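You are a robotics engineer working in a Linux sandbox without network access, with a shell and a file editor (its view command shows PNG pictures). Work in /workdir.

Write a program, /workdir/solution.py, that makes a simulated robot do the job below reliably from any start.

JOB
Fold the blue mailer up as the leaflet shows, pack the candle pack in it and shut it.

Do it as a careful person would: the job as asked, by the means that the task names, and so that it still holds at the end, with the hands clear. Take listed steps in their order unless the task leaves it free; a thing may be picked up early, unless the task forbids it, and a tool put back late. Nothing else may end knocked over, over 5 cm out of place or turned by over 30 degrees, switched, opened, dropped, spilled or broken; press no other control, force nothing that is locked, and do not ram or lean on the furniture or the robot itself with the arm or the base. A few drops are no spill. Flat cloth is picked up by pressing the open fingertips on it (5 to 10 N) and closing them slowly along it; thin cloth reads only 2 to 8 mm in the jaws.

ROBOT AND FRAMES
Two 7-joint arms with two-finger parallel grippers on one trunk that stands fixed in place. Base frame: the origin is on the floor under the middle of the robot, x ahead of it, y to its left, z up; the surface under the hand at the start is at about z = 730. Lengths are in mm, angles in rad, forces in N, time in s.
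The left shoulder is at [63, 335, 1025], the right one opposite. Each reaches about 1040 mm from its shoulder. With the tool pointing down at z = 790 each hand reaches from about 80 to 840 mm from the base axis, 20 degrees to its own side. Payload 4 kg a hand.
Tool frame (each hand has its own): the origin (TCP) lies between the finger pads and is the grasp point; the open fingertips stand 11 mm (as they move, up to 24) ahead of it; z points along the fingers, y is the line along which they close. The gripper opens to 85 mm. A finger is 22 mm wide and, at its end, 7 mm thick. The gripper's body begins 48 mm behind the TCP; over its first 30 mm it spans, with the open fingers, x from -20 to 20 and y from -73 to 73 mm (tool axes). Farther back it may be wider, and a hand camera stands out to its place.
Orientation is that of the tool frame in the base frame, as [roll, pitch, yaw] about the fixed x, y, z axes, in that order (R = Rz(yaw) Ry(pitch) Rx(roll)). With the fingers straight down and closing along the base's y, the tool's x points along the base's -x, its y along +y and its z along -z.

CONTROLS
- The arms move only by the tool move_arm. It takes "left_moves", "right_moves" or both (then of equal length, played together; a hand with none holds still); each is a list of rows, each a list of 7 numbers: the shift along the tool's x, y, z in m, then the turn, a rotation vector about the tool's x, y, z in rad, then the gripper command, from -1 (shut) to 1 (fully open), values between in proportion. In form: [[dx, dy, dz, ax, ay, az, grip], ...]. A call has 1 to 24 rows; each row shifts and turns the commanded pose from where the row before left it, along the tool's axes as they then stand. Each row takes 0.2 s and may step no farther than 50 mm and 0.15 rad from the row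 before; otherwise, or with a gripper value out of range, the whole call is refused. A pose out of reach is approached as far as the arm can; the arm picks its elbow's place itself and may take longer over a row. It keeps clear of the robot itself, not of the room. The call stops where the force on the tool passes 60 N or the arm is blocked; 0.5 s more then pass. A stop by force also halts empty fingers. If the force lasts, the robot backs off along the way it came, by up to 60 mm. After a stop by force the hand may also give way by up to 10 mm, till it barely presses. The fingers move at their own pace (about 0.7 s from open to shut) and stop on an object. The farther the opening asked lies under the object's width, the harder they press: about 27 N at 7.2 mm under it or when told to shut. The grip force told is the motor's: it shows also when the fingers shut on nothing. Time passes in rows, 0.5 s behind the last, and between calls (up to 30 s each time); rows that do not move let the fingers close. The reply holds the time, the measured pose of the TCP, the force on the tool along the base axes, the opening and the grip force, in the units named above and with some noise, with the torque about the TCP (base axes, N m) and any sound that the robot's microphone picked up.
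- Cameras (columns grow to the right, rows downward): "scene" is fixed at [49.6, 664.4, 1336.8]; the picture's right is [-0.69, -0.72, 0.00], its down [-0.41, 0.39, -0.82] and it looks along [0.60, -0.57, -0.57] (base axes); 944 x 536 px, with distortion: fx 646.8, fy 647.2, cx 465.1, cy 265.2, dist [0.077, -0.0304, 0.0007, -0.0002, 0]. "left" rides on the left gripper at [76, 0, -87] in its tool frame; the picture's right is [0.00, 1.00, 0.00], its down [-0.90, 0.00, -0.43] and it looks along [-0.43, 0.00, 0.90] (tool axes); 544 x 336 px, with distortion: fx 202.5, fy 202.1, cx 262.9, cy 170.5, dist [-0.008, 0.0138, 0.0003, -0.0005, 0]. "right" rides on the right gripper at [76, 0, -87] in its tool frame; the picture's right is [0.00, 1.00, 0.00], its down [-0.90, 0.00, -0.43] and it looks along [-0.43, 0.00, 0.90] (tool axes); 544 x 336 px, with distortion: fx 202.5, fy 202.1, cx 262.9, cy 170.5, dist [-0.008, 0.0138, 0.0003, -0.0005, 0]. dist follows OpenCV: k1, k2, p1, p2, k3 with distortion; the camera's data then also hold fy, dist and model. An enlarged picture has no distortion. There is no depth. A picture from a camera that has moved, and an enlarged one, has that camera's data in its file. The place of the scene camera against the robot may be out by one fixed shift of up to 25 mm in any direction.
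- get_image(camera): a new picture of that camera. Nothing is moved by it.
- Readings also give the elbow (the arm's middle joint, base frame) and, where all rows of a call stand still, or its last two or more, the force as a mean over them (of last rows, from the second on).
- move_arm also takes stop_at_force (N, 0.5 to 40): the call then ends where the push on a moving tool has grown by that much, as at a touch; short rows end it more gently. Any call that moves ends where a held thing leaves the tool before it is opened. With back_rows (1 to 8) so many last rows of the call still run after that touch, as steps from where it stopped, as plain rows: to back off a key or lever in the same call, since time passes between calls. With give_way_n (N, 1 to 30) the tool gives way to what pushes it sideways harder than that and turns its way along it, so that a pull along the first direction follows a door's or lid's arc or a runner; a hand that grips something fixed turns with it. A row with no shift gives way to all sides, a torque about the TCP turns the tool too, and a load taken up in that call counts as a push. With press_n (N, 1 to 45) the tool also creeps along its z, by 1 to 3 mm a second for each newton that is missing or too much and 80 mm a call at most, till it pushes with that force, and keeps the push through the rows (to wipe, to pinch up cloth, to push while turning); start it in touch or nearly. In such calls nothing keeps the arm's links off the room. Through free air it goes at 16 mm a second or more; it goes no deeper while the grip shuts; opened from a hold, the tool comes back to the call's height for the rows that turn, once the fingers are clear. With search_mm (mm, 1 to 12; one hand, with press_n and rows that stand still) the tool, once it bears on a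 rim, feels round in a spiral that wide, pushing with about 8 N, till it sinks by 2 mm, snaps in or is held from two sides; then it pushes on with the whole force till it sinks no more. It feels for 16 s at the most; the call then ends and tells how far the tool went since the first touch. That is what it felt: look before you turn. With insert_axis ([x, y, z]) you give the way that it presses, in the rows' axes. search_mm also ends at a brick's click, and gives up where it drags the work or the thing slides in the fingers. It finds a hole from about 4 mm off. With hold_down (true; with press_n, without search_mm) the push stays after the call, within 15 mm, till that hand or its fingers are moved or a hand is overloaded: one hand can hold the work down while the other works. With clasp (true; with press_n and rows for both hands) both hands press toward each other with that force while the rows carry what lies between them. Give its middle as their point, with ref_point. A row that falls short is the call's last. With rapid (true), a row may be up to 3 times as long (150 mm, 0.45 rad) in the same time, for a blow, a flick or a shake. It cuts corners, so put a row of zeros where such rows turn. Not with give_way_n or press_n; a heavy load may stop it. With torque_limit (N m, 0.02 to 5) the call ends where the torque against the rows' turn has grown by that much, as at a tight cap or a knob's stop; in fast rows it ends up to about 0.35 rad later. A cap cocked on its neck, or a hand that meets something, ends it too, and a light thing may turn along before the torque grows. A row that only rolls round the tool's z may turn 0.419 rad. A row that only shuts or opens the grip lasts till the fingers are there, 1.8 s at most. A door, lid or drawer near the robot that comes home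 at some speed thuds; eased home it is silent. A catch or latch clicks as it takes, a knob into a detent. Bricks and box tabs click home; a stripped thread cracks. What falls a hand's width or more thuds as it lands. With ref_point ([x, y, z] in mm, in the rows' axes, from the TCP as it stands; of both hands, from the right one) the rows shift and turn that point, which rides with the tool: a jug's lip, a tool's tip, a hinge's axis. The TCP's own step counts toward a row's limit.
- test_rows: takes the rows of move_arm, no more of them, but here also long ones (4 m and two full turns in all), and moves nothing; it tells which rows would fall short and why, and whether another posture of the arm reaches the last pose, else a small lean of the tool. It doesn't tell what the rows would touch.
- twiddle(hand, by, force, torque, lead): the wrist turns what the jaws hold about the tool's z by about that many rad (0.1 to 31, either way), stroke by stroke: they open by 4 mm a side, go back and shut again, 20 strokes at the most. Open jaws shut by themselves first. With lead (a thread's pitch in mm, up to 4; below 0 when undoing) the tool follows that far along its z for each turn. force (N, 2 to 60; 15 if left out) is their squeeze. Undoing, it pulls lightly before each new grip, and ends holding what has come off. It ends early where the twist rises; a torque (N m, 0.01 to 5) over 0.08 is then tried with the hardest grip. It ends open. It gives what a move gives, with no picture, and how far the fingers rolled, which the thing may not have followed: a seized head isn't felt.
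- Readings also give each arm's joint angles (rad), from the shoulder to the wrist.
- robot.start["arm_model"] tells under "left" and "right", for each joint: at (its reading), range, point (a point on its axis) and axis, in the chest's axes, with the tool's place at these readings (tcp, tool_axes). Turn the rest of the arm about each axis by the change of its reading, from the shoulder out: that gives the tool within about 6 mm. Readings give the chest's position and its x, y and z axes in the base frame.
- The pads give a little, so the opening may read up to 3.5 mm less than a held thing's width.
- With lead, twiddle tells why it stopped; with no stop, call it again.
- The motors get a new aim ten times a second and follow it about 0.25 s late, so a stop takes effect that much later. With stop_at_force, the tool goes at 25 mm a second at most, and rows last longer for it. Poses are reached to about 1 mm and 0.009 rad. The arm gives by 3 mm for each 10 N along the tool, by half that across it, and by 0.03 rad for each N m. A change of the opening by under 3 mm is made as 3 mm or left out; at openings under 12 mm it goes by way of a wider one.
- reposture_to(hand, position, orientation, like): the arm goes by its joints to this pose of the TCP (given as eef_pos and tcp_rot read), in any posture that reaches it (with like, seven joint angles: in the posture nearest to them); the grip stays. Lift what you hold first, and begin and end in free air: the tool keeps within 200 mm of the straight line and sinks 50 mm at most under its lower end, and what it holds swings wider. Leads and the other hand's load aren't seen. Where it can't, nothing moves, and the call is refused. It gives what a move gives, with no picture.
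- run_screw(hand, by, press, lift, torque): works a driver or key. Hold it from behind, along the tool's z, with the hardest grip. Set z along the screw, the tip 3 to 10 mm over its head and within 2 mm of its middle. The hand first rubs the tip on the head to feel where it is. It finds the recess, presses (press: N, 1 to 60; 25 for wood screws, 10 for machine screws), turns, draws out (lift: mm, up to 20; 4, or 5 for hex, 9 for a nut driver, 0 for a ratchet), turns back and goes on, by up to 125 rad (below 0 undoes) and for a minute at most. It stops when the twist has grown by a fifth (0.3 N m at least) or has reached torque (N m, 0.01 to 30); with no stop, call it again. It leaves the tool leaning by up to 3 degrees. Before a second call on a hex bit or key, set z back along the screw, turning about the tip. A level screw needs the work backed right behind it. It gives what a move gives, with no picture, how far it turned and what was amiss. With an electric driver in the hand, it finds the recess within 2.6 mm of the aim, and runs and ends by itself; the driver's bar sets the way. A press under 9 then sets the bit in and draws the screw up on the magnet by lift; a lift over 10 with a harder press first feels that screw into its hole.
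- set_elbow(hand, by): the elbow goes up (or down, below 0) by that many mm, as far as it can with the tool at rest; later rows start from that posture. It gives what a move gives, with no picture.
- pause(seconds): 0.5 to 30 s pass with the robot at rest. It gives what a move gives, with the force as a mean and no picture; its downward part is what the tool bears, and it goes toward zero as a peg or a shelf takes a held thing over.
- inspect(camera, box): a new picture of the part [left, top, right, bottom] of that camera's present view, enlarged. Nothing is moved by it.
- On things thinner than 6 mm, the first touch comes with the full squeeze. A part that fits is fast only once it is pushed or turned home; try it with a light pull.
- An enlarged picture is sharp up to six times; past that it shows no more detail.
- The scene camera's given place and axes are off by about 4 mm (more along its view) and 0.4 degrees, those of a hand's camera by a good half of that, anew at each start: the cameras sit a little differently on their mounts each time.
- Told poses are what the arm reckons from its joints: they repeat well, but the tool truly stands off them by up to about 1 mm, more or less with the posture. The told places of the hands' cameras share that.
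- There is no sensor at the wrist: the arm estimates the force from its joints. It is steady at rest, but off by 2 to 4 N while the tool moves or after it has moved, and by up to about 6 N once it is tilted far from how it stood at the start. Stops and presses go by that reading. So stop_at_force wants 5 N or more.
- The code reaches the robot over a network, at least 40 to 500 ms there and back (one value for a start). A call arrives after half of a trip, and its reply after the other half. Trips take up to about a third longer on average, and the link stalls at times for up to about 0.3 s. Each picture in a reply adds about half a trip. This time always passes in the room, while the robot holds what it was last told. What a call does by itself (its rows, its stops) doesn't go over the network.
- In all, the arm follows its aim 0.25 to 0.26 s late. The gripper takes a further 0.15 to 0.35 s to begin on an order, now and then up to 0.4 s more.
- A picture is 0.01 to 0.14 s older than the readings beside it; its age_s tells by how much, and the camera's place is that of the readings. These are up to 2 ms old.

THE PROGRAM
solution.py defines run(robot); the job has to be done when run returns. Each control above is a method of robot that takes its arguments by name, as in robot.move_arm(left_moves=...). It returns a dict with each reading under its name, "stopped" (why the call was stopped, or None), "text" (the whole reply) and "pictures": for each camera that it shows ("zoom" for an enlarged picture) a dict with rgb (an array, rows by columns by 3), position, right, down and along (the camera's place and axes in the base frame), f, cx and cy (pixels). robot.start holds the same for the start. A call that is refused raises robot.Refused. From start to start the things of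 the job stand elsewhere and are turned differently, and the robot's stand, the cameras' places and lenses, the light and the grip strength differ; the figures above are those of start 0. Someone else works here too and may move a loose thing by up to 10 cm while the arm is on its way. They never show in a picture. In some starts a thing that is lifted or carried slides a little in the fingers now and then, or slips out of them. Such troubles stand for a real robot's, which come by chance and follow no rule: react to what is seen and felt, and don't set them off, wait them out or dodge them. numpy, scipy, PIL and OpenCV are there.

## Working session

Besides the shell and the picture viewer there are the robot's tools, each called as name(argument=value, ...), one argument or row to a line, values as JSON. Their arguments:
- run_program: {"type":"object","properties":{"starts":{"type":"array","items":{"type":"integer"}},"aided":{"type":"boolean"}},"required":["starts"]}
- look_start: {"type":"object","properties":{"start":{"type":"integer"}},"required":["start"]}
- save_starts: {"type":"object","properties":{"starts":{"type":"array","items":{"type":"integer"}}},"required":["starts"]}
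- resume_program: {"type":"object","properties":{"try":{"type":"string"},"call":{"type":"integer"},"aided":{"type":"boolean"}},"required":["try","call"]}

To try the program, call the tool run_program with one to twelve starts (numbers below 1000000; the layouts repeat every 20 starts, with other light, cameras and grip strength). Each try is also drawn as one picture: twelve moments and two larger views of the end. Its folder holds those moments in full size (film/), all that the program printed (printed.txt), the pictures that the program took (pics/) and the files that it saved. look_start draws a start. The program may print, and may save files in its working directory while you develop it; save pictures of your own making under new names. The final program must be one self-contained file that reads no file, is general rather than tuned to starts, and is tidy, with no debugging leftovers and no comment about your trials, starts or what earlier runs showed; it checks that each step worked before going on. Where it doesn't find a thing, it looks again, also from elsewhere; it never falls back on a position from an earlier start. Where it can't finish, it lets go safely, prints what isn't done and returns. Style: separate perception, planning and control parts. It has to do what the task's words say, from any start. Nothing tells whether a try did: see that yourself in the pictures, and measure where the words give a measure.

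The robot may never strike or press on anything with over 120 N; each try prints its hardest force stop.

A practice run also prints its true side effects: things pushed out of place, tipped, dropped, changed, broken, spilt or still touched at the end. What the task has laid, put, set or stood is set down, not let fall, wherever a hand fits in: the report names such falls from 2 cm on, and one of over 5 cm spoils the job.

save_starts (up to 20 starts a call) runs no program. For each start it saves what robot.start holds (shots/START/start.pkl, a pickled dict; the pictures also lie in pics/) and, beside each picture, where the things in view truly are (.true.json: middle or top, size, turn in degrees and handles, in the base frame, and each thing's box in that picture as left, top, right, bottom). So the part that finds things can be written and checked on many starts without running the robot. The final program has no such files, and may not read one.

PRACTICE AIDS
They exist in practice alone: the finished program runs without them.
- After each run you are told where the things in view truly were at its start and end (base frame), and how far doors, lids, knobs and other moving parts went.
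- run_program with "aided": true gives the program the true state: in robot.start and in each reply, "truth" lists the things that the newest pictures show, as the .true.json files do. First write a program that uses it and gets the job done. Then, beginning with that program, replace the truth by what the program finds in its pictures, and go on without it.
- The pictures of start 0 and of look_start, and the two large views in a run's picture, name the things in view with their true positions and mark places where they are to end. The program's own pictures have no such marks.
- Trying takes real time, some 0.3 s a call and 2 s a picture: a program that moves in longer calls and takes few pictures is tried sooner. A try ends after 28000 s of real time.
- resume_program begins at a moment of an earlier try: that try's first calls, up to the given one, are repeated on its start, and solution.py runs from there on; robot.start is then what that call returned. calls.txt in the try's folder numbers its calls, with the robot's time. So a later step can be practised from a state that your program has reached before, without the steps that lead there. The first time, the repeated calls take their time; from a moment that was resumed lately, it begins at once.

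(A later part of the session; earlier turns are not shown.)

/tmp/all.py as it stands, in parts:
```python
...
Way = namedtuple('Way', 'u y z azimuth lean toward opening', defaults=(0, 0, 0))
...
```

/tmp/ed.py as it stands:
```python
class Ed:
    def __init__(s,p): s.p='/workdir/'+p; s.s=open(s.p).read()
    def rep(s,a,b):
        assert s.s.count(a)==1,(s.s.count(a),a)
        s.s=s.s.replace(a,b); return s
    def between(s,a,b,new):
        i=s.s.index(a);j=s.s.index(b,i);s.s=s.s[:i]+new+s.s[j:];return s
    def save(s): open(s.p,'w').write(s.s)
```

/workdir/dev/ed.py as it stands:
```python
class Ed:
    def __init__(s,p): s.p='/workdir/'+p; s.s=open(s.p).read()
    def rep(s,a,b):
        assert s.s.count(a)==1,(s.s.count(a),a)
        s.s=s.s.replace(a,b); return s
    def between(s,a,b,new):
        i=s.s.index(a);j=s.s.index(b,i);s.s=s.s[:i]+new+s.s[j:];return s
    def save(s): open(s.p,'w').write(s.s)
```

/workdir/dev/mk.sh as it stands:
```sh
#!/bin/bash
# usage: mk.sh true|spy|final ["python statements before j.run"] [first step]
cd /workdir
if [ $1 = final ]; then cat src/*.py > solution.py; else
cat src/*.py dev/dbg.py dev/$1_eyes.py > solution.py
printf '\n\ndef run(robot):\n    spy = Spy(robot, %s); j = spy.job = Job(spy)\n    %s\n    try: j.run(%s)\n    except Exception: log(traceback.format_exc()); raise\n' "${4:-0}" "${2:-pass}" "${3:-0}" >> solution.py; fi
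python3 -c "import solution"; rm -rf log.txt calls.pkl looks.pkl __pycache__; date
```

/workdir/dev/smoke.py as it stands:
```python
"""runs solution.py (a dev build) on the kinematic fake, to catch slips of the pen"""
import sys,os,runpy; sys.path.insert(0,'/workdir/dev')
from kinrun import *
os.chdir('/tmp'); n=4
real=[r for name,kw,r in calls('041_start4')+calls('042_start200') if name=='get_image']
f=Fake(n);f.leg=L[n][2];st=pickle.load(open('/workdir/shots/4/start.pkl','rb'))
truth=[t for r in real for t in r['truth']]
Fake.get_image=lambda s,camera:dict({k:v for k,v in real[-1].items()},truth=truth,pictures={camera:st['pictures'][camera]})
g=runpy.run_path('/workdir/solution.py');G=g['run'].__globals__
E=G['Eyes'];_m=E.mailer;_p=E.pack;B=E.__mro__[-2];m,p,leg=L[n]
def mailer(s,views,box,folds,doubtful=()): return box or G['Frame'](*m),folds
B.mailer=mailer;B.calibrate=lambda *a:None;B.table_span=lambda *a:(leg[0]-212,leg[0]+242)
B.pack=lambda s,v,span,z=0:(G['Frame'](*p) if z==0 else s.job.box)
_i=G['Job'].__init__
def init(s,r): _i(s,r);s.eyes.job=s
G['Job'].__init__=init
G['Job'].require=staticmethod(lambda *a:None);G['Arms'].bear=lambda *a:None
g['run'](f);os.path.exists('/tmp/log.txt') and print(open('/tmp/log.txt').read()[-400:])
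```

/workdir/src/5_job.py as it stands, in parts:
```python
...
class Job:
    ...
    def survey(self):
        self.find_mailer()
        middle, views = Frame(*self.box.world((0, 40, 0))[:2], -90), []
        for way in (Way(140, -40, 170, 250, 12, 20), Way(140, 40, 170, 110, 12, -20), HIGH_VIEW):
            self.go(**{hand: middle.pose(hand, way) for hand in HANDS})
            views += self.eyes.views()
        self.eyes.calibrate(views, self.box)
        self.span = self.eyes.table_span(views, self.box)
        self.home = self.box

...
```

```bash
cd /workdir && cat src/3_planning.py; cat dev/dbg.py dev/spy_eyes.py dev/moves.py
```

```text
# ================================================================ planning: places on the table

FOLDING_ZONES = (215, -57, 57), (238, -14, 14), (160, -111, 105)


def pack_clearance(places, pack, zones):
    """Least gap between the pack and zones (half width, from Y, to Y) of a mailer at each of the places."""
    rim = np.array([(x, y, 0) for x in np.linspace(-.5, .5, 13) for y in (-.5, 0, .5)]) * PACK
    dx, dy = np.moveaxis(pack.world(rim)[:, :2] - places[..., None, :2], -1, 0)
    c, s = cos_sin(places[..., 2:])
    u, y = abs(dx * c + dy * s), dy * c - dx * s
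    return np.min([np.hypot(np.maximum(u - half, 0), y - np.clip(y, low, high)) for half, low, high in zones], (0, -1))


def folding_place(home, span, pack, depth):
    """A place in easy reach of both arms, at or left of the blank's own spot, with room for the fingers and
    with `depth` left free before the leaflet."""
    places = grid(np.arange(400, 531, 10), home.y + np.arange(0, 161, 10), np.arange(-110, -69, 5))
    x, y, yaw = places.T
    room = pack_clearance(places, pack, FOLDING_ZONES)
    lack = np.maximum(15 - room, 0) + np.maximum(span[0] + 140 - x, 0) + np.maximum(x + depth - span[1], 0)
    cost = ((x - 490 + np.maximum(y - 150, 0) / 2) / 30) ** 2 + ((y - home.y) / 70) ** 2 + ((y - 60) / 100) ** 2 + ((yaw + 90) / 10) ** 2
    return Frame(*places[np.argmin(cost + 10 * lack)])


def sliding_route(start, goal, span, pack):
    """Places through which the blank slides from start to goal without brushing the pack."""
    start, goal = np.array(start), np.array(goal)
    zones = (215, -57, 57), (146, -111, 125)
    detours = grid(np.arange(-60, 61, 20), np.arange(0, 121, 20), np.linspace(-.5, .5, 5) * (goal - start)[2])
    middles = (start + goal) / 2 + detours
    routes = np.concatenate([np.linspace(start, middles, 9, axis=1), np.linspace(middles, goal, 9, axis=1)], 1)
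    wanted = min(10, pack_clearance(start, pack, zones))
    c, s = np.abs(cos_sin(routes[..., 2]))
    lack = np.maximum(wanted - pack_clearance(routes, pack, zones), 0)
    lack += np.maximum(routes[..., 0] + 215 * c + 57 * s + 5 - span[1], 0)
    best = routes[np.argmin(np.linalg.norm(detours, axis=1) + 20 * lack.sum(1))]
    return [Frame(*place) for place in best[2::3]]


def closing_place(home, span):
    """A place far enough out for both wrists to follow the lid toward the robot."""
    y = np.clip(home.y - 90, 10, 85)
    return Frame(min(545 + 0.3 * abs(y - 10), span[1] - 115), y, -90)


# ================================================================ planning: hand poses

VIEW = Way(210, -30, 190, 180, 30, 0)
HIGH_VIEW = VIEW._replace(z=240)
SIDE_VIEW = VIEW._replace(azimuth=270)
LOW_VIEW = Way(200, -10, 110, 270, 45, 0)
PACK_VIEW = VIEW._replace(u=100, y=0)
RIGHT_SHOULDER = vec(63, -335, 1025)
BACK_HINGE = vec(0, 56.5, CARD / 2)
SIDE_HINGE = vec(95.6, CARD / 2)
LID_HINGE = vec(0, 57.5, 56.6)


def axes_of(way):
    return tool_axes((way.azimuth, *(way.lean * ray(way.toward))))


def aligned(tip, wrist, camera, opening, near):
    """The hand with its wrist and its camera lying from the fingertips in the given directions."""
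    azimuth, *lean = tool_turn(np.column_stack([camera, np.cross(camera, wrist), -wrist]), near)
    return Way(*tip, azimuth, np.hypot(*lean), np.degrees(np.arctan2(lean[1], lean[0])), opening)


def drawn_back(way, by):
    return Way(*(vec(*way[:3]) - by * axes_of(way)[:, 2]), *way[3:])


def lowered(way, by):
    return way._replace(z=way.z - by)


def turned(way, pivot, turn):
    axes = turn @ axes_of(way)
    return aligned(pivot + turn @ (vec(*way[:3]) - pivot), -axes[:, 2], axes[:, 0], way.opening, way.azimuth)


def pad_at(point, out, azimuth, lean, tilt, opening):
    """The hand with the lower edge of one pad at a point. That pad is the one toward `out`; the wrist leans
    that way by `lean` and toward the camera by `tilt`."""
    camera = vec(*ray(azimuth), 0)
    (cl, sl), (ct, st) = cos_sin(lean), cos_sin(tilt)
    across, up = out * cl - Z * sl, out * sl + Z * cl
    tip = vec(*point) - across * opening / 2 + up * 11 * abs(st)
    return aligned(tip, up * ct + camera * st, camera * ct - up * st, opening, azimuth)


def tip_at(point, normal, azimuth, lean, toward):
    """The shut hand with its fingertips touching a face at a point."""
    way = Way(0, 0, 0, azimuth, lean, toward)
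    slope = np.abs(normal @ axes_of(way))
    return Way(*(point + normal * (11 * slope[0] + 7.5 * slope[1])), *way[3:])


def edge_lift(hinge, length, bite):
    """Three paths of (distance from the middle, height) for a pad that raises a flat panel: down and against its
    cut edge; up by friction, just enough to break the crease; under the sprung edge and on to upright."""
    def arc(steps):
        return [(hinge + length * ray(a)[0] - into, max(length * ray(a)[1] - under, 0)) for a, into, under in steps]

    edge = hinge + length
    press = [(edge + 7, 14), (edge + 5, 1), (edge + 3, -1.5), (edge - bite, -1.5)]
    crack = arc([(a, bite + 2.5, .6) for a in np.linspace(0, 35, 5)[1:]] + [(30, 0, 0)])
    crack += [(edge + 4, length * ray(23)[1]), (edge + 4, 1)]
    stand = arc(((12, 3.5, 10), (25, 3.5, 11), (40, 3.5, 11), (55, 2, 11), (70, 0, 13))) + [(hinge + 4, length - 16)]
    return press, crack, stand


def blank_hold(box):
    """The right hand's fingertips on the base, leaning the way that leaves its arm neither folded nor stretched."""
    def strain(way):
        pose = box.pose('right', way)
        return abs(np.linalg.norm(pose.tip - 330 * tool_axes(pose.turn)[:, 2] - RIGHT_SHOULDER) - 430)

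    return min((Way(30, 25, -5, toward + 220, 38, toward) for toward in range(-110, -9, 10)), key=strain)


def facing_robot(box, way):
    """The same grip with the left hand rolled half round, where the wrist could not turn to it otherwise."""
    return way._replace(azimuth=way.azimuth + 180) if box.yaw > -40 else way


def ear_pad(box, u, z):
    return facing_robot(box, pad_at((u, 80, z), X, 90, 3, 0, OPEN))


def ear_grip(wall, ear, opening=0, off=0, slant=38):
    """Pinches a back ear, with the wrist slanting toward the lid."""
    turn = rot(X, wall) @ rot(-Y, ear)
    c, s = cos_sin(slant)
    return aligned(BACK_HINGE + 92.4 * X + turn @ vec(21, 24, off), turn @ vec(c, s, 0), turn @ vec(-s, c, 0),
                   opening, 90 + wall)


def ear_handle(box, wall, ear, opening=0, off=0):
    return facing_robot(box, ear_grip(wall, ear, opening, off, 15))


def ear_swing(wall):
    """Swings the back wall by an ear, which unfolds as the wall rises, so that the wrist stays up."""
    return ear_grip(wall, np.interp(wall, (0, 55, 90, 130, 150), (60, 55, 20, -12, -29)))


def front_pad(out, z, tilt=0):
    return pad_at((48, -out, z), -Y, 180, 3, tilt, OPEN)


def front_push(wall):
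    c, s = cos_sin(wall)
    return pad_at((52, -56.5 - 42 * c - 1.5 * s, 1.5 + 42 * s - 1.5 * c), -Y, 180, 0, -25, 30)


def front_grip(opening=0, z=34):
    return pad_at((58, -56.5 - opening / 2, z), -Y, 180, 0, -28, opening)


def ear_push(end, ear):
    """Fingertips on the outer face of the 'front' or 'back' ear."""
    if end == 'back':
        stages = (-35, -15, 5, 25, 45, 70, 90, 115, 145)
        wall, mirror = 84, vec(1, 1, 1)
        lean = np.interp(ear, stages, (45, 45, 45, 43, 42, 40, 36, 30, 30))
        toward = np.interp(ear, stages, (30, 25, 5, -20, -30, -40, -48, -60, -70))
    else:
        wall, mirror = 90, vec(1, -1, 1)
        lean, toward = 18, np.interp(ear, (-20, 90, 145), (-22, 0, 25))
    turn = rot(X, wall) @ rot(-Y, ear)
    point = BACK_HINGE + 92.4 * X + turn @ vec(38, 22, -CARD / 2)
    return tip_at(mirror * point, mirror * (turn @ -Z), 180, lean, toward)


def side_pad(u, z, lean, opening=40, tilt=8):
    """The hand across a side wall, with its outer pad at (u, z)."""
    return pad_at((u, 0, z), X, 270, lean, tilt, opening)


def inner_face(outer, total, reach):
    """A point on the inner wall, given the outer wall's angle and the sum of the side's three folds."""
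    return SIDE_HINGE + 55.4 * ray(outer) + 6.6 * ray(outer + 8) + reach * ray(total) + CARD / 2 * ray(total - 90)


def side_scoop(angle):
    """The outer finger under the free edge of a side that is still straight."""
    return side_pad(*(SIDE_HINGE + 115.5 * ray(angle) + CARD / 2 * ray(angle - 90) - 17 * ray(60)), 30)


def side_grip(outer, total, opening=0):
    middle = SIDE_HINGE + 55.4 * ray(outer) + 6.6 * ray((outer + total) / 2) + 34 * ray(total)
    return side_pad(*(middle + opening / 2 * ray(total - 90)), 90 - total, opening)


def side_crease(outer, total, lean=0):
    """The outer finger on the inner wall."""
    return side_pad(*inner_face(outer, total, 40), lean)


def side_push(outer, total, lean, reach=30):
    """The inner finger on the inner wall, while the outer finger stands behind the fold."""
    return side_pad(*(inner_face(outer, total, reach) + 43 * ray(-lean)), lean)


def over_pack(box, pack, z, opening=0, lean=0):
    """The right hand across the pack, turned as little as may be from how it will set it into the mailer."""
    yaw = box.yaw + (pack.yaw - box.yaw + 90) % 180 - 90
    return pack._replace(yaw=yaw).pose('right', Way(0, 0, z, 180, lean, -150 - yaw, opening))


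def over_base(u, y, z, opening=0):
    """The hand over the base, leaning away from the open lid."""
    return Way(u, y, z, 180, 7, -90, opening)


def lid_axes(angle):
    return rot(X, 90 + angle)


def flap_point(lid, flap, u, reach, depth=0):
    return LID_HINGE + lid_axes(lid) @ vec(u, 109.6, 0) + lid_axes(lid + flap) @ vec(0, reach, depth)


def flap_grip(lid, flap, opening=0):
    turn = lid_axes(lid + flap)
    c, s = cos_sin(25)
    return aligned(flap_point(lid, flap, 45, 24), turn @ vec(s, c, 0), turn @ vec(-c, s, 0), opening, 180)


def wing_grip(lid, wing, opening=0):
    turn = lid_axes(lid) @ rot(-Y, wing)
    c, s = cos_sin(8)
    tip = LID_HINGE + lid_axes(lid) @ vec(84.6, 0, 0) + turn @ vec(38, 72, 0)
    return aligned(tip, turn @ vec(s, c, 0), turn @ vec(-c, s, 0), opening, 180 - wing)


def astride(y, z, opening=66):
    """One pad at (y, z) before the tuck flap, the other finger over the lid."""
    return pad_at((8, y, z), -Y, 0, 0, 24, opening)


def flap_push(lid, flap):
    return astride(*flap_point(lid, flap, 0, 36, -CARD / 2)[1:])


def flap_is_in(folds):
    _, y, z = flap_point(folds['lid'], folds['flap'], 0, 49.8)
    return y > -69 and z < 52


def backstop(u, y, z):
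    return Way(u, y, z, 270, 40, 23, 26)


def lid_push(lid, into=0):
    turn = lid_axes(lid)
    return tip_at(LID_HINGE + turn @ vec(55, 78, into - CARD / 2), turn @ -Z, 270, 28, 10)




# ================================================================ development only
np.set_printoptions(precision=1, suppress=True, linewidth=160)
import pickle, sys, traceback
_LOG = open('log.txt', 'w'); _PK = open('calls.pkl', 'wb'); _LK = open('looks.pkl', 'wb')
def log(*a):
    _LOG.write(' '.join(str(x) for x in a) + '\n'); _LOG.flush()
def print(*a):
    log('PRINT', *a); sys.stdout.write(' '.join(map(str, a))[:110] + '\n')
TRUE_NAME = {'front': 'front wall', 'back': 'back wall', 'lid': 'lid', 'flap': 'tuck flap'}
for _s in HANDS: TRUE_NAME.update({f'{_s} {a}': f'{_s} {b}' for a, b in (('front ear',) * 2, ('back ear',) * 2, ('wing', 'lid wing'), ('outer', 'outer wall'), ('top', 'wall top'), ('inner', 'inner wall'))})
def where():
    f = sys._getframe(2)
    while f and (f.f_code.co_name in ('move', 'go', 'do', 'both', 'roll', 'pinch', 'bear', 'posture', 'stand_by', 'overview', 'set_elbow', 'wait', 'look', 'confirm', 'views', 'mailer', 'pack', 'call', 'note_look', 'see_pack') or f.f_code.co_name[0] == '<'): f = f.f_back
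    return f'{f.f_code.co_name}:{f.f_lineno}' if f else ''
class Spy:
    """wraps the robot: counts calls, logs poses and truth"""
    def __init__(s, robot, n=0):
        s._r = robot; s.start = robot.start; s.Refused = robot.Refused; s.n = n; s.T = {}; s.all = {}; s.job = None; s.fresh = {}
        s.last = robot.start; s.note(robot.start)
    def note(s, r):
        out = []
        for t in r.get('truth', []):
            s.all[t['name']] = t; s.fresh[t['name']] = t
            if ('mailer' in t['name'] or 'candle' in t['name']) and 'inside' not in t['name']:
                k = ''.join(w[0] if t['name'] != 'blue mailer lid' else w for w in t['name'].replace('blue mailer ', '').split())
                if 'now' in t:
                    v = round(t['now'])
                    if s.T.get(k, 0) != v: out.append(f'{k}={v}')
                else:
                    f = s.job.box if s.job else Frame(0, 0, 0)
                    v = (*t['centre'], t['yaw'], t['tilt'])
                    if s.T.get(k) != v: out.append(f"{k}=({','.join(str(round(x)) for x in f.local(t['centre']))}|{wrap(t['yaw'] - f.yaw):.0f},{t['tilt']:.0f})")
                s.T[k] = v
        return '-> ' + ' '.join(sorted(out)) if out else ''
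    def __getattr__(s, name):
        fn = getattr(s._r, name)
        def call(**kw):
            try: r = fn(**kw)
            except s.Refused as e: log('REFUSED', name, e); raise
            s.n += 1
            if name == 'test_rows': return r
            pickle.dump((name, kw, {k: v for k, v in r.items() if k != 'pictures'}), _PK); _PK.flush()
            s.last = {**s.last, **r}; ms = []; f = s.job.box; g = lambda v: ','.join('%.0f' % x for x in v)
            for h in HANDS:
                if h + '_moves' in kw or kw.get('hand') == h:
                    R = Rotation.from_euler('xyz', r[h + '_tcp_rot']).as_matrix(); w = min(max(r[h + '_opening'], 0), 85)
                    m = vec(SIGN[h], 1, 1)
                    ms.append(f"{h[0].upper()}({g(m * f.local(np.array(r[h + '_eef_pos']) + R[:, 2] * tip_ahead(w)))}) F({g(m * (np.array(r[h + '_ft_force']) @ rot(Z, f.yaw)))})" + (f' w{w:.1f}' if w > .4 else '') + ' q[' + g([*np.degrees(r[h + '_joint angles']), r[h + '_elbow'][2]]) + ']')
            extra = [l[:200] for l in r['text'].split('\n') if not l.startswith(('time', 'left_', 'right_', 'chest', 'left joints', 'right joints'))] if name not in ('get_image', 'inspect') else []
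            n = s.note(r)
            if name not in ('get_image', 'inspect') or n: log(f'[{s.n}] {where()} {name[:4] if name != "move_arm" else ""} t={r.get("time", 0):.0f}', *ms, *extra, n)
            return r
        return call
    def true_frame(s):
        M = {'back wall': (0, 56.5), 'front wall': (0, -56.5), 'left outer wall': (-95.6, 0), 'right outer wall': (95.6, 0)}
        T = s.fresh; flat = lambda n: abs(s.all.get('blue mailer ' + n, {}).get('now', 99)) < 2
        for n, k in (('left', -1), ('right', 1)):
            if flat(n + ' outer wall'): M.update({n + ' wall top': (k * 151, 0), n + ' inner wall': (k * 157.6, 0)})
            if flat('front wall'): M[n + ' front ear'] = (k * 92.4, -84.8)
            if flat('back wall'): M.update({n + ' back ear': (k * 92.4, 84.8), n + ' lid wing': (k * 84.6, 164.8), 'lid': (0, 111.6), 'tuck flap': (0, 221.2)})
        b = T.get('blue mailer') or s.all['blue mailer']; A = [(0, 0)]; B = [b['centre'][:2]]
        for n, p in M.items():
            if 'blue mailer ' + n in T: A.append(p); B.append(T['blue mailer ' + n]['pivot'][:2])
        A = np.array(A, float); B = np.array(B, float); a = A - A.mean(0); c = B - B.mean(0)
        th = np.degrees(np.arctan2((a[:, 0] * c[:, 1] - a[:, 1] * c[:, 0]).sum(), (a * c).sum())) if len(A) > 2 else b['yaw']
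        return Frame(*(B.mean(0) - rot(Z, th)[:2, :2] @ A.mean(0)), th)
    def true_folds(s):
        return {k: s.fresh['blue mailer ' + n]['now'] for k, n in TRUE_NAME.items() if 'blue mailer ' + n in s.fresh}
    def note_look(s, kind, pics, **k):
        aided = 'blue mailer' in s.all
        pickle.dump(dict(kind=kind, at=where(), pics=pics, box=tuple(s.true_frame()) if aided else None, folds=s.true_folds(), pack=s.fresh.get('candle pack'), openings=[s.last[h + '_opening'] for h in HANDS], **k), _LK); _LK.flush()

import time
_short = lambda n: ''.join(w[0] for w in n.split()) if ' ' in n else n
class Eyes(Eyes):
    def views(s, hands=HANDS):
        s.robot.fresh = {}; views = []
        for h in hands:
            views += super().views([h]); views[-1].name = f'{s.robot.n:03d}_{h}'
        return views
    def mailer(s, views, box, folds, doubtful=()):
        r = s.robot; t = time.process_time()
        r.note_look('mailer', [v.name for v in views], expected=(box and tuple(box), dict(folds)), doubtful=doubtful, mounts=s.mounts)
        try: new, seen = super().mailer(views, box, folds, doubtful)
        except Failed: log('   look FAILED', where()); raise
        q = s.card.agreement(views, s.card.state(new, CARD / 2, seen, s.mounts)); err = ''
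        if 'blue mailer' in r.all:
            T = r.true_frame(); err = f'err{np.r_[T.local((new.x, new.y, 0))[:2], wrap(new.yaw - T.yaw)]} ' + ' '.join(f'{_short(n)}{seen[n]:.0f}/{v:.0f}' for n, v in r.true_folds().items() if abs(seen[n] - v) > 7)
        log('   look', where(), np.array(new), 'moved', box and np.r_[box.local((new.x, new.y, 0))[:2], wrap(new.yaw - box.yaw)], f'q{q:.2f} {time.process_time() - t:.1f}s', *(f'{_short(n)}={seen[n]:.0f}' for n in doubtful), err)
        return new, seen
    def calibrate(s, views, blank):
        s.robot.note_look('calibrate', [v.name for v in views]); super().calibrate(views, blank); log('   mounts', s.mounts)
    def table_span(s, views, box):
        span = super().table_span(views, box); log('   span', np.array(span)); return span
    def pack(s, view, span, bottom=0):
        r = s.robot; r.note_look('pack', [view.name], bottom=bottom, span=span, mounts=s.mounts); got = clear = super().pack(view, span, bottom); t = r.all.get('candle pack')
        log('   pack', where(), got and np.array(got), 'clear' if clear else 'UNCLEAR', got and t and f"err{vec(got.x - t['centre'][0], got.y - t['centre'][1], (got.yaw - t['yaw'] + 90) % 180 - 90)}")
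        return got
"""jumps of the blank or the pack between calls"""
import sys; sys.path.insert(0,'/workdir/dev')
from ctl import *
import re
for run in sys.argv[1:]:
    last={};W={int(m.group(1)):m.group(2) for m in re.finditer(r'^\[(\d+)\] (\S+)',open(f'/workdir/runs/{run}/log.txt').read(),re.M)}
    for n,(name,kw,r) in enumerate(calls(run),1):
        for t in r.get('truth',[]):
            if t['name'] in('blue mailer','candle pack'):
                v=np.r_[t['centre'],t['yaw']];p=last.get(t['name'],(v,0));d=v-p[0];d[3]=(d[3]+180)%360-180;last[t['name']]=v,n
                if np.linalg.norm(d[:3])>9 and not re.match('slide_b|put_p|take_p|crease_f',W.get(n,'')): print(run,n,'after',p[1],W.get(n),t['name'],d.round(),r.get('time'))
```

```bash
cd /workdir/dev && python3 - <<'E'
from ed import Ed
Ed('src/5_job.py').rep("Way(140, 40, 170, 110, 12, -20)","Way(140, 40, 170, 115, 22, 15)").save()
E
cd /workdir && grep -n "115, 22, 15" src/5_job.py && dev/mk.sh spy && python3 dev/smoke.py 2>&1 | tail -5
```

```text
183:        for way in (Way(140, -40, 170, 250, 12, 20), Way(140, 40, 170, 115, 22, 15), HIGH_VIEW):
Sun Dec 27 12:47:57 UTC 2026
8 llw=0 llw=89 low=0 low=90 lwt=0 lwt=92 riw=0 riw=92 rlw=0 rlw=89 rwt=0 rwt=88
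   look shut_lid:1299 [545.  10. -90.] moved [0. 0. 0.] q0.06 0.0s lid=90 flap=90 err[ 93.7  52.7 -10.7] front90/0 flap90/76 lfe90/-0 lbe90/0 lo90/-0 lt90/0 li90/0 rt90/0 ri90/0
[293] shut_lid:1301  t=509 L(210,-30,190) F(-0,0,0) w3.3 q[-46,77,-106,95,58,80,126,1125] click 
PRINT The mailer is folded, packed and shut.
```

run_program(
  starts=[228,210,211,213,234,215,216,217,222,223,232,239],
  aided=true,
)

```text
start 228: the program ran to its end; ended at 613 s after 297 calls; force stops 0; side effects: none; picture: runs/045_start228/film.png
truly, at the start (base frame, mm): blue mailer middle [402.0, 126.0, 731.0], turned -71.0 degrees; candle pack middle [462.0, -118.0, 748.0], turned 15.0 degrees; blue mailer inside top [406.0, 127.0, 733.0], turned -71.0 degrees; cooker leg middle [505.0, -215.0, 798.0], turned -90.0 degrees; cooker leg middle [550.0, -215.0, 798.0], turned -90.0 degrees; cooker leg middle [460.0, -215.0, 798.0], turned -90.0 degrees; blue mailer left lid wing middle [528.0, 278.0, 731.0], turned to 0.0 degrees (shut 90.0, open 0.0); cooker leg middle [595.0, -215.0, 798.0], turned -90.0 degrees; blue mailer left back ear middle [443.0, 263.0, 731.0], turned to 0.0 degrees (shut 90.0, open 0.0); blue mailer lid middle [560.0, 179.0, 731.0], turned to -0.0 degrees (shut 90.0, open 0.0); blue mailer back wall middle [482.0, 152.0, 731.0], turned to -0.0 degrees (shut 90.0, open 0.0); blue mailer tuck flap middle [635.0, 204.0, 731.0], turned to -0.0 degrees (shut 90.0, open 0.0); blue mailer left outer wall middle [363.0, 243.0, 731.0], turned to -0.0 degrees (shut 90.0, open 0.0); blue mailer left wall top middle [353.0, 272.0, 731.0], turned to 0.0 degrees (shut 90.0, open 0.0); blue mailer left inner wall middle [343.0, 301.0, 731.0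], turned to 0.0 degrees (shut 90.0, open 0.0); blue mailer right inner wall middle [461.0, -49.0, 731.0], turned to 0.0 degrees (shut 90.0, open 0.0)
truly, at the end (base frame, mm): cooker leg middle [505.0, -215.0, 798.0], turned -90.0 degrees; cooker leg middle [550.0, -215.0, 798.0], turned -90.0 degrees; cooker leg middle [460.0, -215.0, 798.0], turned -90.0 degrees; cooker leg middle [595.0, -215.0, 798.0], turned -90.0 degrees; blue mailer right wall top middle [552.0, -57.0, 787.0], turned to 86.9 degrees (shut 90.0, open 0.0); blue mailer left wall top middle [557.0, 128.0, 787.0], turned to 87.5 degrees (shut 90.0, open 0.0); blue mailer right outer wall middle [551.0, -60.0, 759.0], turned to 89.5 degrees (shut 90.0, open 0.0); blue mailer left outer wall middle [557.0, 132.0, 759.0], turned to 89.5 degrees (shut 90.0, open 0.0); blue mailer right lid wing middle [552.0, -49.0, 764.0], turned to 88.8 degrees (shut 90.0, open 0.0); blue mailer left lid wing middle [557.0, 121.0, 764.0], turned to 88.8 degrees (shut 90.0, open 0.0); blue mailer right inner wall middle [552.0, -53.0, 760.0], turned to 92.4 degrees (shut 90.0, open 0.0); blue mailer left inner wall middle [556.0, 125.0, 760.0], turned to 91.7 degrees (shut 90.0, open 0.0); wick knob middle [377.0, -255.0, 739.0], turned 90.0 degrees; cooker top middle [537.0, -367.0, 744.0], turned -90.0 degrees; blue mailer lid middle [555.0, 36.0, 784.0], turned to 91.4 degrees (shut 90.0, open 0.0); filler cap middle [377.0, -320.0, 741.0], turned 90.0 degrees
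truly, parts that move: blue mailer left lid wing turns from 90 (shut) to 0 (open) degrees: 0 at the start, -8.8 to 96.4 on the way, 88.8 at the end; blue mailer left back ear turns from 90 (shut) to 0 (open) degrees: 0 at the start, -30.5 to 159.7 on the way, 89.5 at the end; blue mailer lid turns from 90 (shut) to 0 (open) degrees: -0 at the start, -3.5 to 91.4 on the way, 91.4 at the end; blue mailer back wall turns from 90 (shut) to 0 (open) degrees: -0 at the start, -0 to 148.6 on the way, 91.1 at the end; blue mailer tuck flap turns from 90 (shut) to 0 (open) degrees: -0 at the start, -0.2 to 117.6 on the way, 88.1 at the end; blue mailer left outer wall turns from 90 (shut) to 0 (open) degrees: -0 at the start, -0 to 90.6 on the way, 89.5 at the end; blue mailer left wall top turns from 90 (shut) to 0 (open) degrees: 0 at the start, 0 to 98.8 on the way, 87.5 at the end; blue mailer left inner wall turns from 90 (shut) to 0 (open) degrees: 0 at the start, 0 to 109.7 on the way, 91.7 at the end
The mailer is folded, packed and shut.

start 210: the program ran to its end; ended at 565 s after 294 calls; force stops 0; side effects: none; picture: runs/045_start210/film.png
truly, at the start (base frame, mm): blue mailer middle [415.0, 37.0, 731.0], turned -75.0 degrees; candle pack middle [632.0, -229.0, 748.0], turned -41.0 degrees; blue mailer inside top [419.0, 38.0, 733.0], turned -75.0 degrees; cooker leg middle [555.0, -365.0, 798.0], turned -90.0 degrees; cooker leg middle [510.0, -365.0, 798.0], turned -90.0 degrees; cooker leg middle [600.0, -365.0, 798.0], turned -90.0 degrees; cooker leg middle [645.0, -365.0, 798.0], turned -90.0 degrees; blue mailer left back ear middle [465.0, 172.0, 731.0], turned to 0.0 degrees (shut 90.0, open 0.0); blue mailer left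 outer wall middle [383.0, 156.0, 731.0], turned to -0.0 degrees (shut 90.0, open 0.0); blue mailer left wall top middle [375.0, 186.0, 731.0], turned to 0.0 degrees (shut 90.0, open 0.0); blue mailer left inner wall middle [367.0, 216.0, 731.0], turned to 0.0 degrees (shut 90.0, open 0.0); blue mailer left lid wing middle [550.0, 182.0, 731.0], turned to 0.0 degrees (shut 90.0, open 0.0); blue mailer left front ear middle [305.0, 129.0, 731.0], turned to -0.0 degrees (shut 90.0, open 0.0); blue mailer back wall middle [497.0, 59.0, 731.0], turned to -0.0 degrees (shut 90.0, open 0.0); wick knob middle [427.0, -405.0, 739.0], turned 90.0 degrees; blue mailer lid middle [576.0, 80.0, 731.0], turned to -0.0 degrees (shut 90.0, open 0.0)
truly, at the end (base frame, mm): blue mailer right wall top middle [547.0, -81.0, 787.0], turned to 88.1 degrees (shut 90.0, open 0.0); blue mailer left wall top middle [551.0, 105.0, 786.0], turned to 92.9 degrees (shut 90.0, open 0.0); cooker leg middle [510.0, -365.0, 798.0], turned -90.0 degrees; cooker leg middle [555.0, -365.0, 798.0], turned -90.0 degrees; blue mailer right outer wall middle [547.0, -84.0, 759.0], turned to 89.5 degrees (shut 90.0, open 0.0); blue mailer left outer wall middle [551.0, 108.0, 759.0], turned to 89.5 degrees (shut 90.0, open 0.0); blue mailer right lid wing middle [547.0, -73.0, 764.0], turned to 88.8 degrees (shut 90.0, open 0.0); blue mailer left lid wing middle [551.0, 97.0, 764.0], turned to 88.8 degrees (shut 90.0, open 0.0); cooker leg middle [600.0, -365.0, 798.0], turned -90.0 degrees; blue mailer right inner wall middle [547.0, -77.0, 760.0], turned to 91.2 degrees (shut 90.0, open 0.0); blue mailer left inner wall middle [551.0, 101.0, 759.0], turned to 86.4 degrees (shut 90.0, open 0.0); link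 bar middle [562.0, 363.0, 748.0], turned -90.0 degrees; cooker leg middle [645.0, -365.0, 798.0], turned -90.0 degrees; link bar middle [562.0, 403.0, 748.0], turned -90.0 degrees; blue mailer lid middle [549.0, 12.0, 784.0], turned to 91.0 degrees (shut 90.0, open 0.0); slat clip middle [532.0, 453.0, 781.0], turned -90.0 degrees
truly, parts that move: blue mailer left back ear turns from 90 (shut) to 0 (open) degrees: 0 at the start, -30.1 to 161.6 on the way, 89.5 at the end; blue mailer left outer wall turns from 90 (shut) to 0 (open) degrees: -0 at the start, -0 to 90.6 on the way, 89.5 at the end; blue mailer left wall top turns from 90 (shut) to 0 (open) degrees: 0 at the start, 0 to 98.9 on the way, 92.9 at the end; blue mailer left inner wall turns from 90 (shut) to 0 (open) degrees: 0 at the start, 0 to 109.5 on the way, 86.4 at the end; blue mailer left lid wing turns from 90 (shut) to 0 (open) degrees: 0 at the start, -8.8 to 96.9 on the way, 88.8 at the end; blue mailer left front ear turns from 90 (shut) to 0 (open) degrees: -0 at the start, -28 to 168.6 on the way, 89.5 at the end; blue mailer back wall turns from 90 (shut) to 0 (open) degrees: -0 at the start, -0 to 148.3 on the way, 91.4 at the end; blue mailer lid turns from 90 (shut) to 0 (open) degrees: -0 at the start, -3.9 to 91.1 on the way, 91 at the end
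The mailer is folded, packed and shut.

start 211: the program ran to its end; ended at 645 s after 302 calls; force stops 0; side effects: none; picture: runs/045_start211/film.png
truly, at the start (base frame, mm): blue mailer middle [432.0, 143.0, 731.0], turned -58.0 degrees; candle pack middle [549.0, -100.0, 748.0], turned -3.0 degrees; blue mailer inside top [436.0, 145.0, 733.0], turned -58.0 degrees; cooker leg middle [510.0, -215.0, 798.0], turned -90.0 degrees; cooker leg middle [555.0, -215.0, 798.0], turned -90.0 degrees; blue mailer right front ear middle [424.0, -1.0, 731.0], turned to -0.0 degrees (shut 90.0, open 0.0); blue mailer left front ear middle [300.0, 198.0, 731.0], turned to -0.0 degrees (shut 90.0, open 0.0); blue mailer right inner wall middle [530.0, -14.0, 731.0], turned to 0.0 degrees (shut 90.0, open 0.0); blue mailer right wall top middle [514.0, 12.0, 731.0], turned to 0.0 degrees (shut 90.0, open 0.0); blue mailer left outer wall middle [367.0, 247.0, 731.0], turned to -0.0 degrees (shut 90.0, open 0.0); cooker leg middle [600.0, -215.0, 798.0], turned -90.0 degrees; blue mailer right outer wall middle [497.0, 38.0, 731.0], turned to -0.0 degrees (shut 90.0, open 0.0); blue mailer left wall top middle [350.0, 274.0, 731.0], turned to 0.0 degrees (shut 90.0, open 0.0); blue mailer left inner wall middle [334.0, 299.0, 731.0], turned to 0.0 degrees (shut 90.0, open 0.0); blue mailer front wall middle [361.0, 98.0, 731.0], turned to 0.0 degrees (shut 90.0, open 0.0); cooker leg middle [645.0, -215.0, 798.0], turned -90.0 degrees
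truly, at the end (base frame, mm): cooker leg middle [510.0, -215.0, 798.0], turned -90.0 degrees; cooker leg middle [555.0, -215.0, 798.0], turned -90.0 degrees; cooker leg middle [600.0, -215.0, 798.0], turned -90.0 degrees; cooker leg middle [645.0, -215.0, 798.0], turned -90.0 degrees; blue mailer left wall top middle [565.0, 147.0, 787.0], turned to 88.8 degrees (shut 90.0, open 0.0); blue mailer right wall top middle [562.0, -38.0, 786.0], turned to 91.9 degrees (shut 90.0, open 0.0); blue mailer left outer wall middle [565.0, 150.0, 759.0], turned to 89.5 degrees (shut 90.0, open 0.0); blue mailer right outer wall middle [562.0, -42.0, 759.0], turned to 89.5 degrees (shut 90.0, open 0.0); blue mailer left lid wing middle [565.0, 139.0, 764.0], turned to 88.8 degrees (shut 90.0, open 0.0); blue mailer left inner wall middle [565.0, 143.0, 760.0], turned to 90.4 degrees (shut 90.0, open 0.0); blue mailer right lid wing middle [563.0, -31.0, 764.0], turned to 88.8 degrees (shut 90.0, open 0.0); blue mailer right inner wall middle [562.0, -35.0, 759.0], turned to 87.3 degrees (shut 90.0, open 0.0); wick knob middle [427.0, -255.0, 739.0], turned 90.0 degrees; filler cap middle [427.0, -320.0, 741.0], turned 90.0 degrees; blue mailer lid middle [564.0, 54.0, 784.0], turned to 91.3 degrees (shut 90.0, open 0.0); cooker top middle [587.0, -367.0, 744.0], turned -90.0 degrees
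truly, parts that move: blue mailer right front ear turns from 90 (shut) to 0 (open) degrees: -0 at the start, -46.6 to 167.3 on the way, 89.5 at the end; blue mailer left front ear turns from 90 (shut) to 0 (open) degrees: -0 at the start, -46.6 to 167.9 on the way, 89.5 at the end; blue mailer right inner wall turns from 90 (shut) to 0 (open) degrees: 0 at the start, 0 to 109.7 on the way, 87.3 at the end; blue mailer right wall top turns from 90 (shut) to 0 (open) degrees: 0 at the start, 0 to 98.8 on the way, 91.9 at the end; blue mailer left outer wall turns from 90 (shut) to 0 (open) degrees: -0 at the start, -0 to 90.4 on the way, 89.5 at the end; blue mailer right outer wall turns from 90 (shut) to 0 (open) degrees: -0 at the start, -0 to 90.1 on the way, 89.5 at the end; blue mailer left wall top turns from 90 (shut) to 0 (open) degrees: 0 at the start, 0 to 98.8 on the way, 88.8 at the end; blue mailer left inner wall turns from 90 (shut) to 0 (open) degrees: 0 at the start, 0 to 110.5 on the way, 90.4 at the end
The mailer is folded, packed and shut.

start 213: the program ran to its end; ended at 552 s after 296 calls; force stops 0; side effects: none; picture: runs/045_start213/film.png
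truly, at the start (base frame, mm): blue mailer middle [381.0, 143.0, 731.0], turned -97.0 degrees; candle pack middle [489.0, -170.0, 748.0], turned 20.0 degrees; blue mailer inside top [385.0, 143.0, 733.0], turned -97.0 degrees; blue mailer left lid wing middle [559.0, 228.0, 731.0], turned to 0.0 degrees (shut 90.0, open 0.0); blue mailer left back ear middle [476.0, 250.0, 731.0], turned to 0.0 degrees (shut 90.0, open 0.0); link bar middle [512.0, 463.0, 748.0], turned -90.0 degrees; blue mailer left wall top middle [398.0, 296.0, 731.0], turned to 0.0 degrees (shut 90.0, open 0.0); blue mailer left inner wall middle [402.0, 327.0, 731.0], turned to 0.0 degrees (shut 90.0, open 0.0); blue mailer left outer wall middle [395.0, 266.0, 731.0], turned to -0.0 degrees (shut 90.0, open 0.0); blue mailer lid middle [546.0, 124.0, 731.0], turned to -0.0 degrees (shut 90.0, open 0.0); cooker leg middle [460.0, -265.0, 798.0], turned -90.0 degrees; cooker leg middle [505.0, -265.0, 798.0], turned -90.0 degrees; blue mailer back wall middle [464.0, 134.0, 731.0], turned to -0.0 degrees (shut 90.0, open 0.0); blue mailer right back ear middle [450.0, 17.0, 731.0], turned to 0.0 degrees (shut 90.0, open 0.0); blue mailer tuck flap middle [624.0, 115.0, 731.0], turned to -0.0 degrees (shut 90.0, open 0.0); link bar middle [512.0, 503.0, 748.0], turned -90.0 degrees
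truly, at the end (base frame, mm): cooker leg middle [505.0, -265.0, 798.0], turned -90.0 degrees; cooker leg middle [550.0, -265.0, 798.0], turned -90.0 degrees; cooker leg middle [460.0, -265.0, 798.0], turned -90.0 degrees; cooker leg middle [595.0, -265.0, 798.0], turned -90.0 degrees; blue mailer left wall top middle [568.0, 148.0, 787.0], turned to 88.4 degrees (shut 90.0, open 0.0); blue mailer right wall top middle [561.0, -37.0, 787.0], turned to 85.5 degrees (shut 90.0, open 0.0); blue mailer left outer wall middle [568.0, 151.0, 759.0], turned to 89.5 degrees (shut 90.0, open 0.0); blue mailer right outer wall middle [561.0, -41.0, 759.0], turned to 89.5 degrees (shut 90.0, open 0.0); blue mailer left lid wing middle [568.0, 140.0, 764.0], turned to 88.8 degrees (shut 90.0, open 0.0); blue mailer left inner wall middle [568.0, 144.0, 760.0], turned to 90.8 degrees (shut 90.0, open 0.0); blue mailer right lid wing middle [561.0, -30.0, 764.0], turned to 88.8 degrees (shut 90.0, open 0.0); blue mailer right inner wall middle [561.0, -34.0, 760.0], turned to 93.7 degrees (shut 90.0, open 0.0); link bar middle [512.0, 463.0, 748.0], turned -90.0 degrees; blue mailer lid middle [565.0, 55.0, 784.0], turned to 91.2 degrees (shut 90.0, open 0.0); wick knob middle [377.0, -305.0, 739.0], turned 90.0 degrees; blue mailer front wall middle [508.0, 57.0, 759.0], turned to 89.2 degrees (shut 90.0, open 0.0)
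truly, parts that move: blue mailer left lid wing turns from 90 (shut) to 0 (open) degrees: 0 at the start, -8.5 to 97.5 on the way, 88.8 at the end; blue mailer left back ear turns from 90 (shut) to 0 (open) degrees: 0 at the start, -30 to 162.2 on the way, 89.5 at the end; blue mailer left wall top turns from 90 (shut) to 0 (open) degrees: 0 at the start, 0 to 99.1 on the way, 88.4 at the end; blue mailer left inner wall turns from 90 (shut) to 0 (open) degrees: 0 at the start, 0 to 108.9 on the way, 90.8 at the end; blue mailer left outer wall turns from 90 (shut) to 0 (open) degrees: -0 at the start, -0 to 90.4 on the way, 89.5 at the end; blue mailer lid turns from 90 (shut) to 0 (open) degrees: -0 at the start, -4.3 to 91.2 on the way, 91.2 at the end; blue mailer back wall turns from 90 (shut) to 0 (open) degrees: -0 at the start, -0 to 148.4 on the way, 91.2 at the end; blue mailer right back ear turns from 90 (shut) to 0 (open) degrees: 0 at the start, -14.5 to 161 on the way, 89.5 at the end
The mailer is folded, packed and shut.

start 234: the program ran to its end; ended at 537 s after 301 calls; force stops 0; side effects: none; picture: runs/045_start234/film.png
truly, at the start (base frame, mm): blue mailer middle [345.0, 44.0, 731.0], turned -81.0 degrees; candle pack middle [592.0, -238.0, 748.0], turned -79.0 degrees; blue mailer inside top [349.0, 45.0, 733.0], turned -81.0 degrees; blue mailer left lid wing middle [495.0, 173.0, 731.0], turned to 0.0 degrees (shut 90.0, open 0.0); blue mailer lid middle [510.0, 70.0, 731.0], turned to -0.0 degrees (shut 90.0, open 0.0); blue mailer left back ear middle [409.0, 173.0, 731.0], turned to 0.0 degrees (shut 90.0, open 0.0); blue mailer tuck flap middle [588.0, 82.0, 731.0], turned to -0.0 degrees (shut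 90.0, open 0.0); cooker leg middle [455.0, -365.0, 798.0], turned -90.0 degrees; cooker leg middle [500.0, -365.0, 798.0], turned -90.0 degrees; blue mailer back wall middle [429.0, 57.0, 731.0], turned to -0.0 degrees (shut 90.0, open 0.0); cooker leg middle [410.0, -365.0, 798.0], turned -90.0 degrees; cooker leg middle [545.0, -365.0, 798.0], turned -90.0 degrees; link bar middle [462.0, 363.0, 748.0], turned -90.0 degrees; blue mailer left outer wall middle [327.0, 166.0, 731.0], turned to -0.0 degrees (shut 90.0, open 0.0); blue mailer left wall top middle [322.0, 197.0, 731.0], turned to 0.0 degrees (shut 90.0, open 0.0); blue mailer right lid wing middle [527.0, -33.0, 731.0], turned to 0.0 degrees (shut 90.0, open 0.0)
truly, at the end (base frame, mm): blue mailer left wall top middle [547.0, 102.0, 787.0], turned to 87.3 degrees (shut 90.0, open 0.0); blue mailer right wall top middle [546.0, -83.0, 787.0], turned to 87.0 degrees (shut 90.0, open 0.0); cooker leg middle [500.0, -365.0, 798.0], turned -90.0 degrees; cooker leg middle [545.0, -365.0, 798.0], turned -90.0 degrees; cooker leg middle [455.0, -365.0, 798.0], turned -90.0 degrees; blue mailer left outer wall middle [547.0, 105.0, 759.0], turned to 89.5 degrees (shut 90.0, open 0.0); blue mailer right outer wall middle [546.0, -87.0, 759.0], turned to 89.5 degrees (shut 90.0, open 0.0); blue mailer left lid wing middle [548.0, 94.0, 764.0], turned to 88.8 degrees (shut 90.0, open 0.0); blue mailer right lid wing middle [546.0, -76.0, 764.0], turned to 88.8 degrees (shut 90.0, open 0.0); blue mailer left inner wall middle [547.0, 98.0, 760.0], turned to 92.0 degrees (shut 90.0, open 0.0); blue mailer right inner wall middle [546.0, -80.0, 760.0], turned to 92.3 degrees (shut 90.0, open 0.0); cooker leg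 middle [410.0, -365.0, 798.0], turned -90.0 degrees; link bar middle [462.0, 363.0, 748.0], turned -90.0 degrees; link bar middle [462.0, 403.0, 748.0], turned -90.0 degrees; blue mailer lid middle [547.0, 9.0, 784.0], turned to 91.5 degrees (shut 90.0, open 0.0); slat clip middle [492.0, 453.0, 781.0], turned -90.0 degrees
truly, parts that move: blue mailer left lid wing turns from 90 (shut) to 0 (open) degrees: 0 at the start, -7.5 to 96.3 on the way, 88.8 at the end; blue mailer lid turns from 90 (shut) to 0 (open) degrees: -0 at the start, -3.9 to 91.5 on the way, 91.5 at the end; blue mailer left back ear turns from 90 (shut) to 0 (open) degrees: 0 at the start, -30.6 to 161.2 on the way, 89.5 at the end; blue mailer tuck flap turns from 90 (shut) to 0 (open) degrees: -0 at the start, -0 to 118.8 on the way, 88 at the end; blue mailer back wall turns from 90 (shut) to 0 (open) degrees: -0 at the start, -0 to 148.7 on the way, 91 at the end; blue mailer left outer wall turns from 90 (shut) to 0 (open) degrees: -0 at the start, -0 to 90.1 on the way, 89.5 at the end; blue mailer left wall top turns from 90 (shut) to 0 (open) degrees: 0 at the start, 0 to 98.7 on the way, 87.3 at the end; blue mailer right lid wing turns from 90 (shut) to 0 (open) degrees: 0 at the start, -0.2 to 95.3 on the way, 88.8 at the end
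The mailer is folded, packed and shut.

start 215: the program ran to its end; ended at 591 s after 300 calls; force stops 0; side effects: none; picture: runs/045_start215/film.png
truly, at the start (base frame, mm): blue mailer middle [474.0, 124.0, 731.0], turned -74.0 degrees; candle pack middle [671.0, -127.0, 748.0], turned 112.0 degrees; blue mailer inside top [477.0, 125.0, 733.0], turned -74.0 degrees; cooker leg middle [560.0, -265.0, 798.0], turned -90.0 degrees; cooker leg middle [605.0, -265.0, 798.0], turned -90.0 degrees; blue mailer left back ear middle [520.0, 259.0, 731.0], turned to 0.0 degrees (shut 90.0, open 0.0); blue mailer left lid wing middle [605.0, 271.0, 731.0], turned to 0.0 degrees (shut 90.0, open 0.0); cooker leg middle [650.0, -265.0, 798.0], turned -90.0 degrees; blue mailer left wall top middle [430.0, 272.0, 731.0], turned to 0.0 degrees (shut 90.0, open 0.0); blue mailer left inner wall middle [422.0, 301.0, 731.0], turned to 0.0 degrees (shut 90.0, open 0.0); blue mailer left outer wall middle [439.0, 242.0, 731.0], turned to -0.0 degrees (shut 90.0, open 0.0); link bar middle [612.0, 463.0, 748.0], turned -90.0 degrees; wick knob middle [477.0, -305.0, 739.0], turned 90.0 degrees; cooker leg middle [695.0, -265.0, 798.0], turned -90.0 degrees; blue mailer lid middle [633.0, 170.0, 731.0], turned to -0.0 degrees (shut 90.0, open 0.0); blue mailer back wall middle [554.0, 147.0, 731.0], turned to -0.0 degrees (shut 90.0, open 0.0)
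truly, at the end (base frame, mm): cooker leg middle [560.0, -265.0, 798.0], turned -90.0 degrees; cooker leg middle [605.0, -265.0, 798.0], turned -90.0 degrees; blue mailer left wall top middle [558.0, 127.0, 787.0], turned to 90.0 degrees (shut 90.0, open 0.0); blue mailer right wall top middle [556.0, -58.0, 787.0], turned to 84.6 degrees (shut 90.0, open 0.0); cooker leg middle [650.0, -265.0, 798.0], turned -90.0 degrees; blue mailer left outer wall middle [558.0, 130.0, 759.0], turned to 89.5 degrees (shut 90.0, open 0.0); blue mailer right outer wall middle [555.0, -62.0, 759.0], turned to 89.5 degrees (shut 90.0, open 0.0); blue mailer left lid wing middle [559.0, 119.0, 764.0], turned to 88.8 degrees (shut 90.0, open 0.0); blue mailer right lid wing middle [556.0, -51.0, 764.0], turned to 88.8 degrees (shut 90.0, open 0.0); blue mailer right inner wall middle [556.0, -55.0, 760.0], turned to 94.6 degrees (shut 90.0, open 0.0); blue mailer left inner wall middle [558.0, 123.0, 759.0], turned to 89.3 degrees (shut 90.0, open 0.0); cooker leg middle [695.0, -265.0, 798.0], turned -90.0 degrees; wick knob middle [477.0, -305.0, 739.0], turned 90.0 degrees; filler cap middle [477.0, -370.0, 741.0], turned 90.0 degrees; blue mailer lid middle [557.0, 34.0, 784.0], turned to 91.3 degrees (shut 90.0, open 0.0); blue mailer front wall middle [500.0, 35.0, 759.0], turned to 89.3 degrees (shut 90.0, open 0.0)
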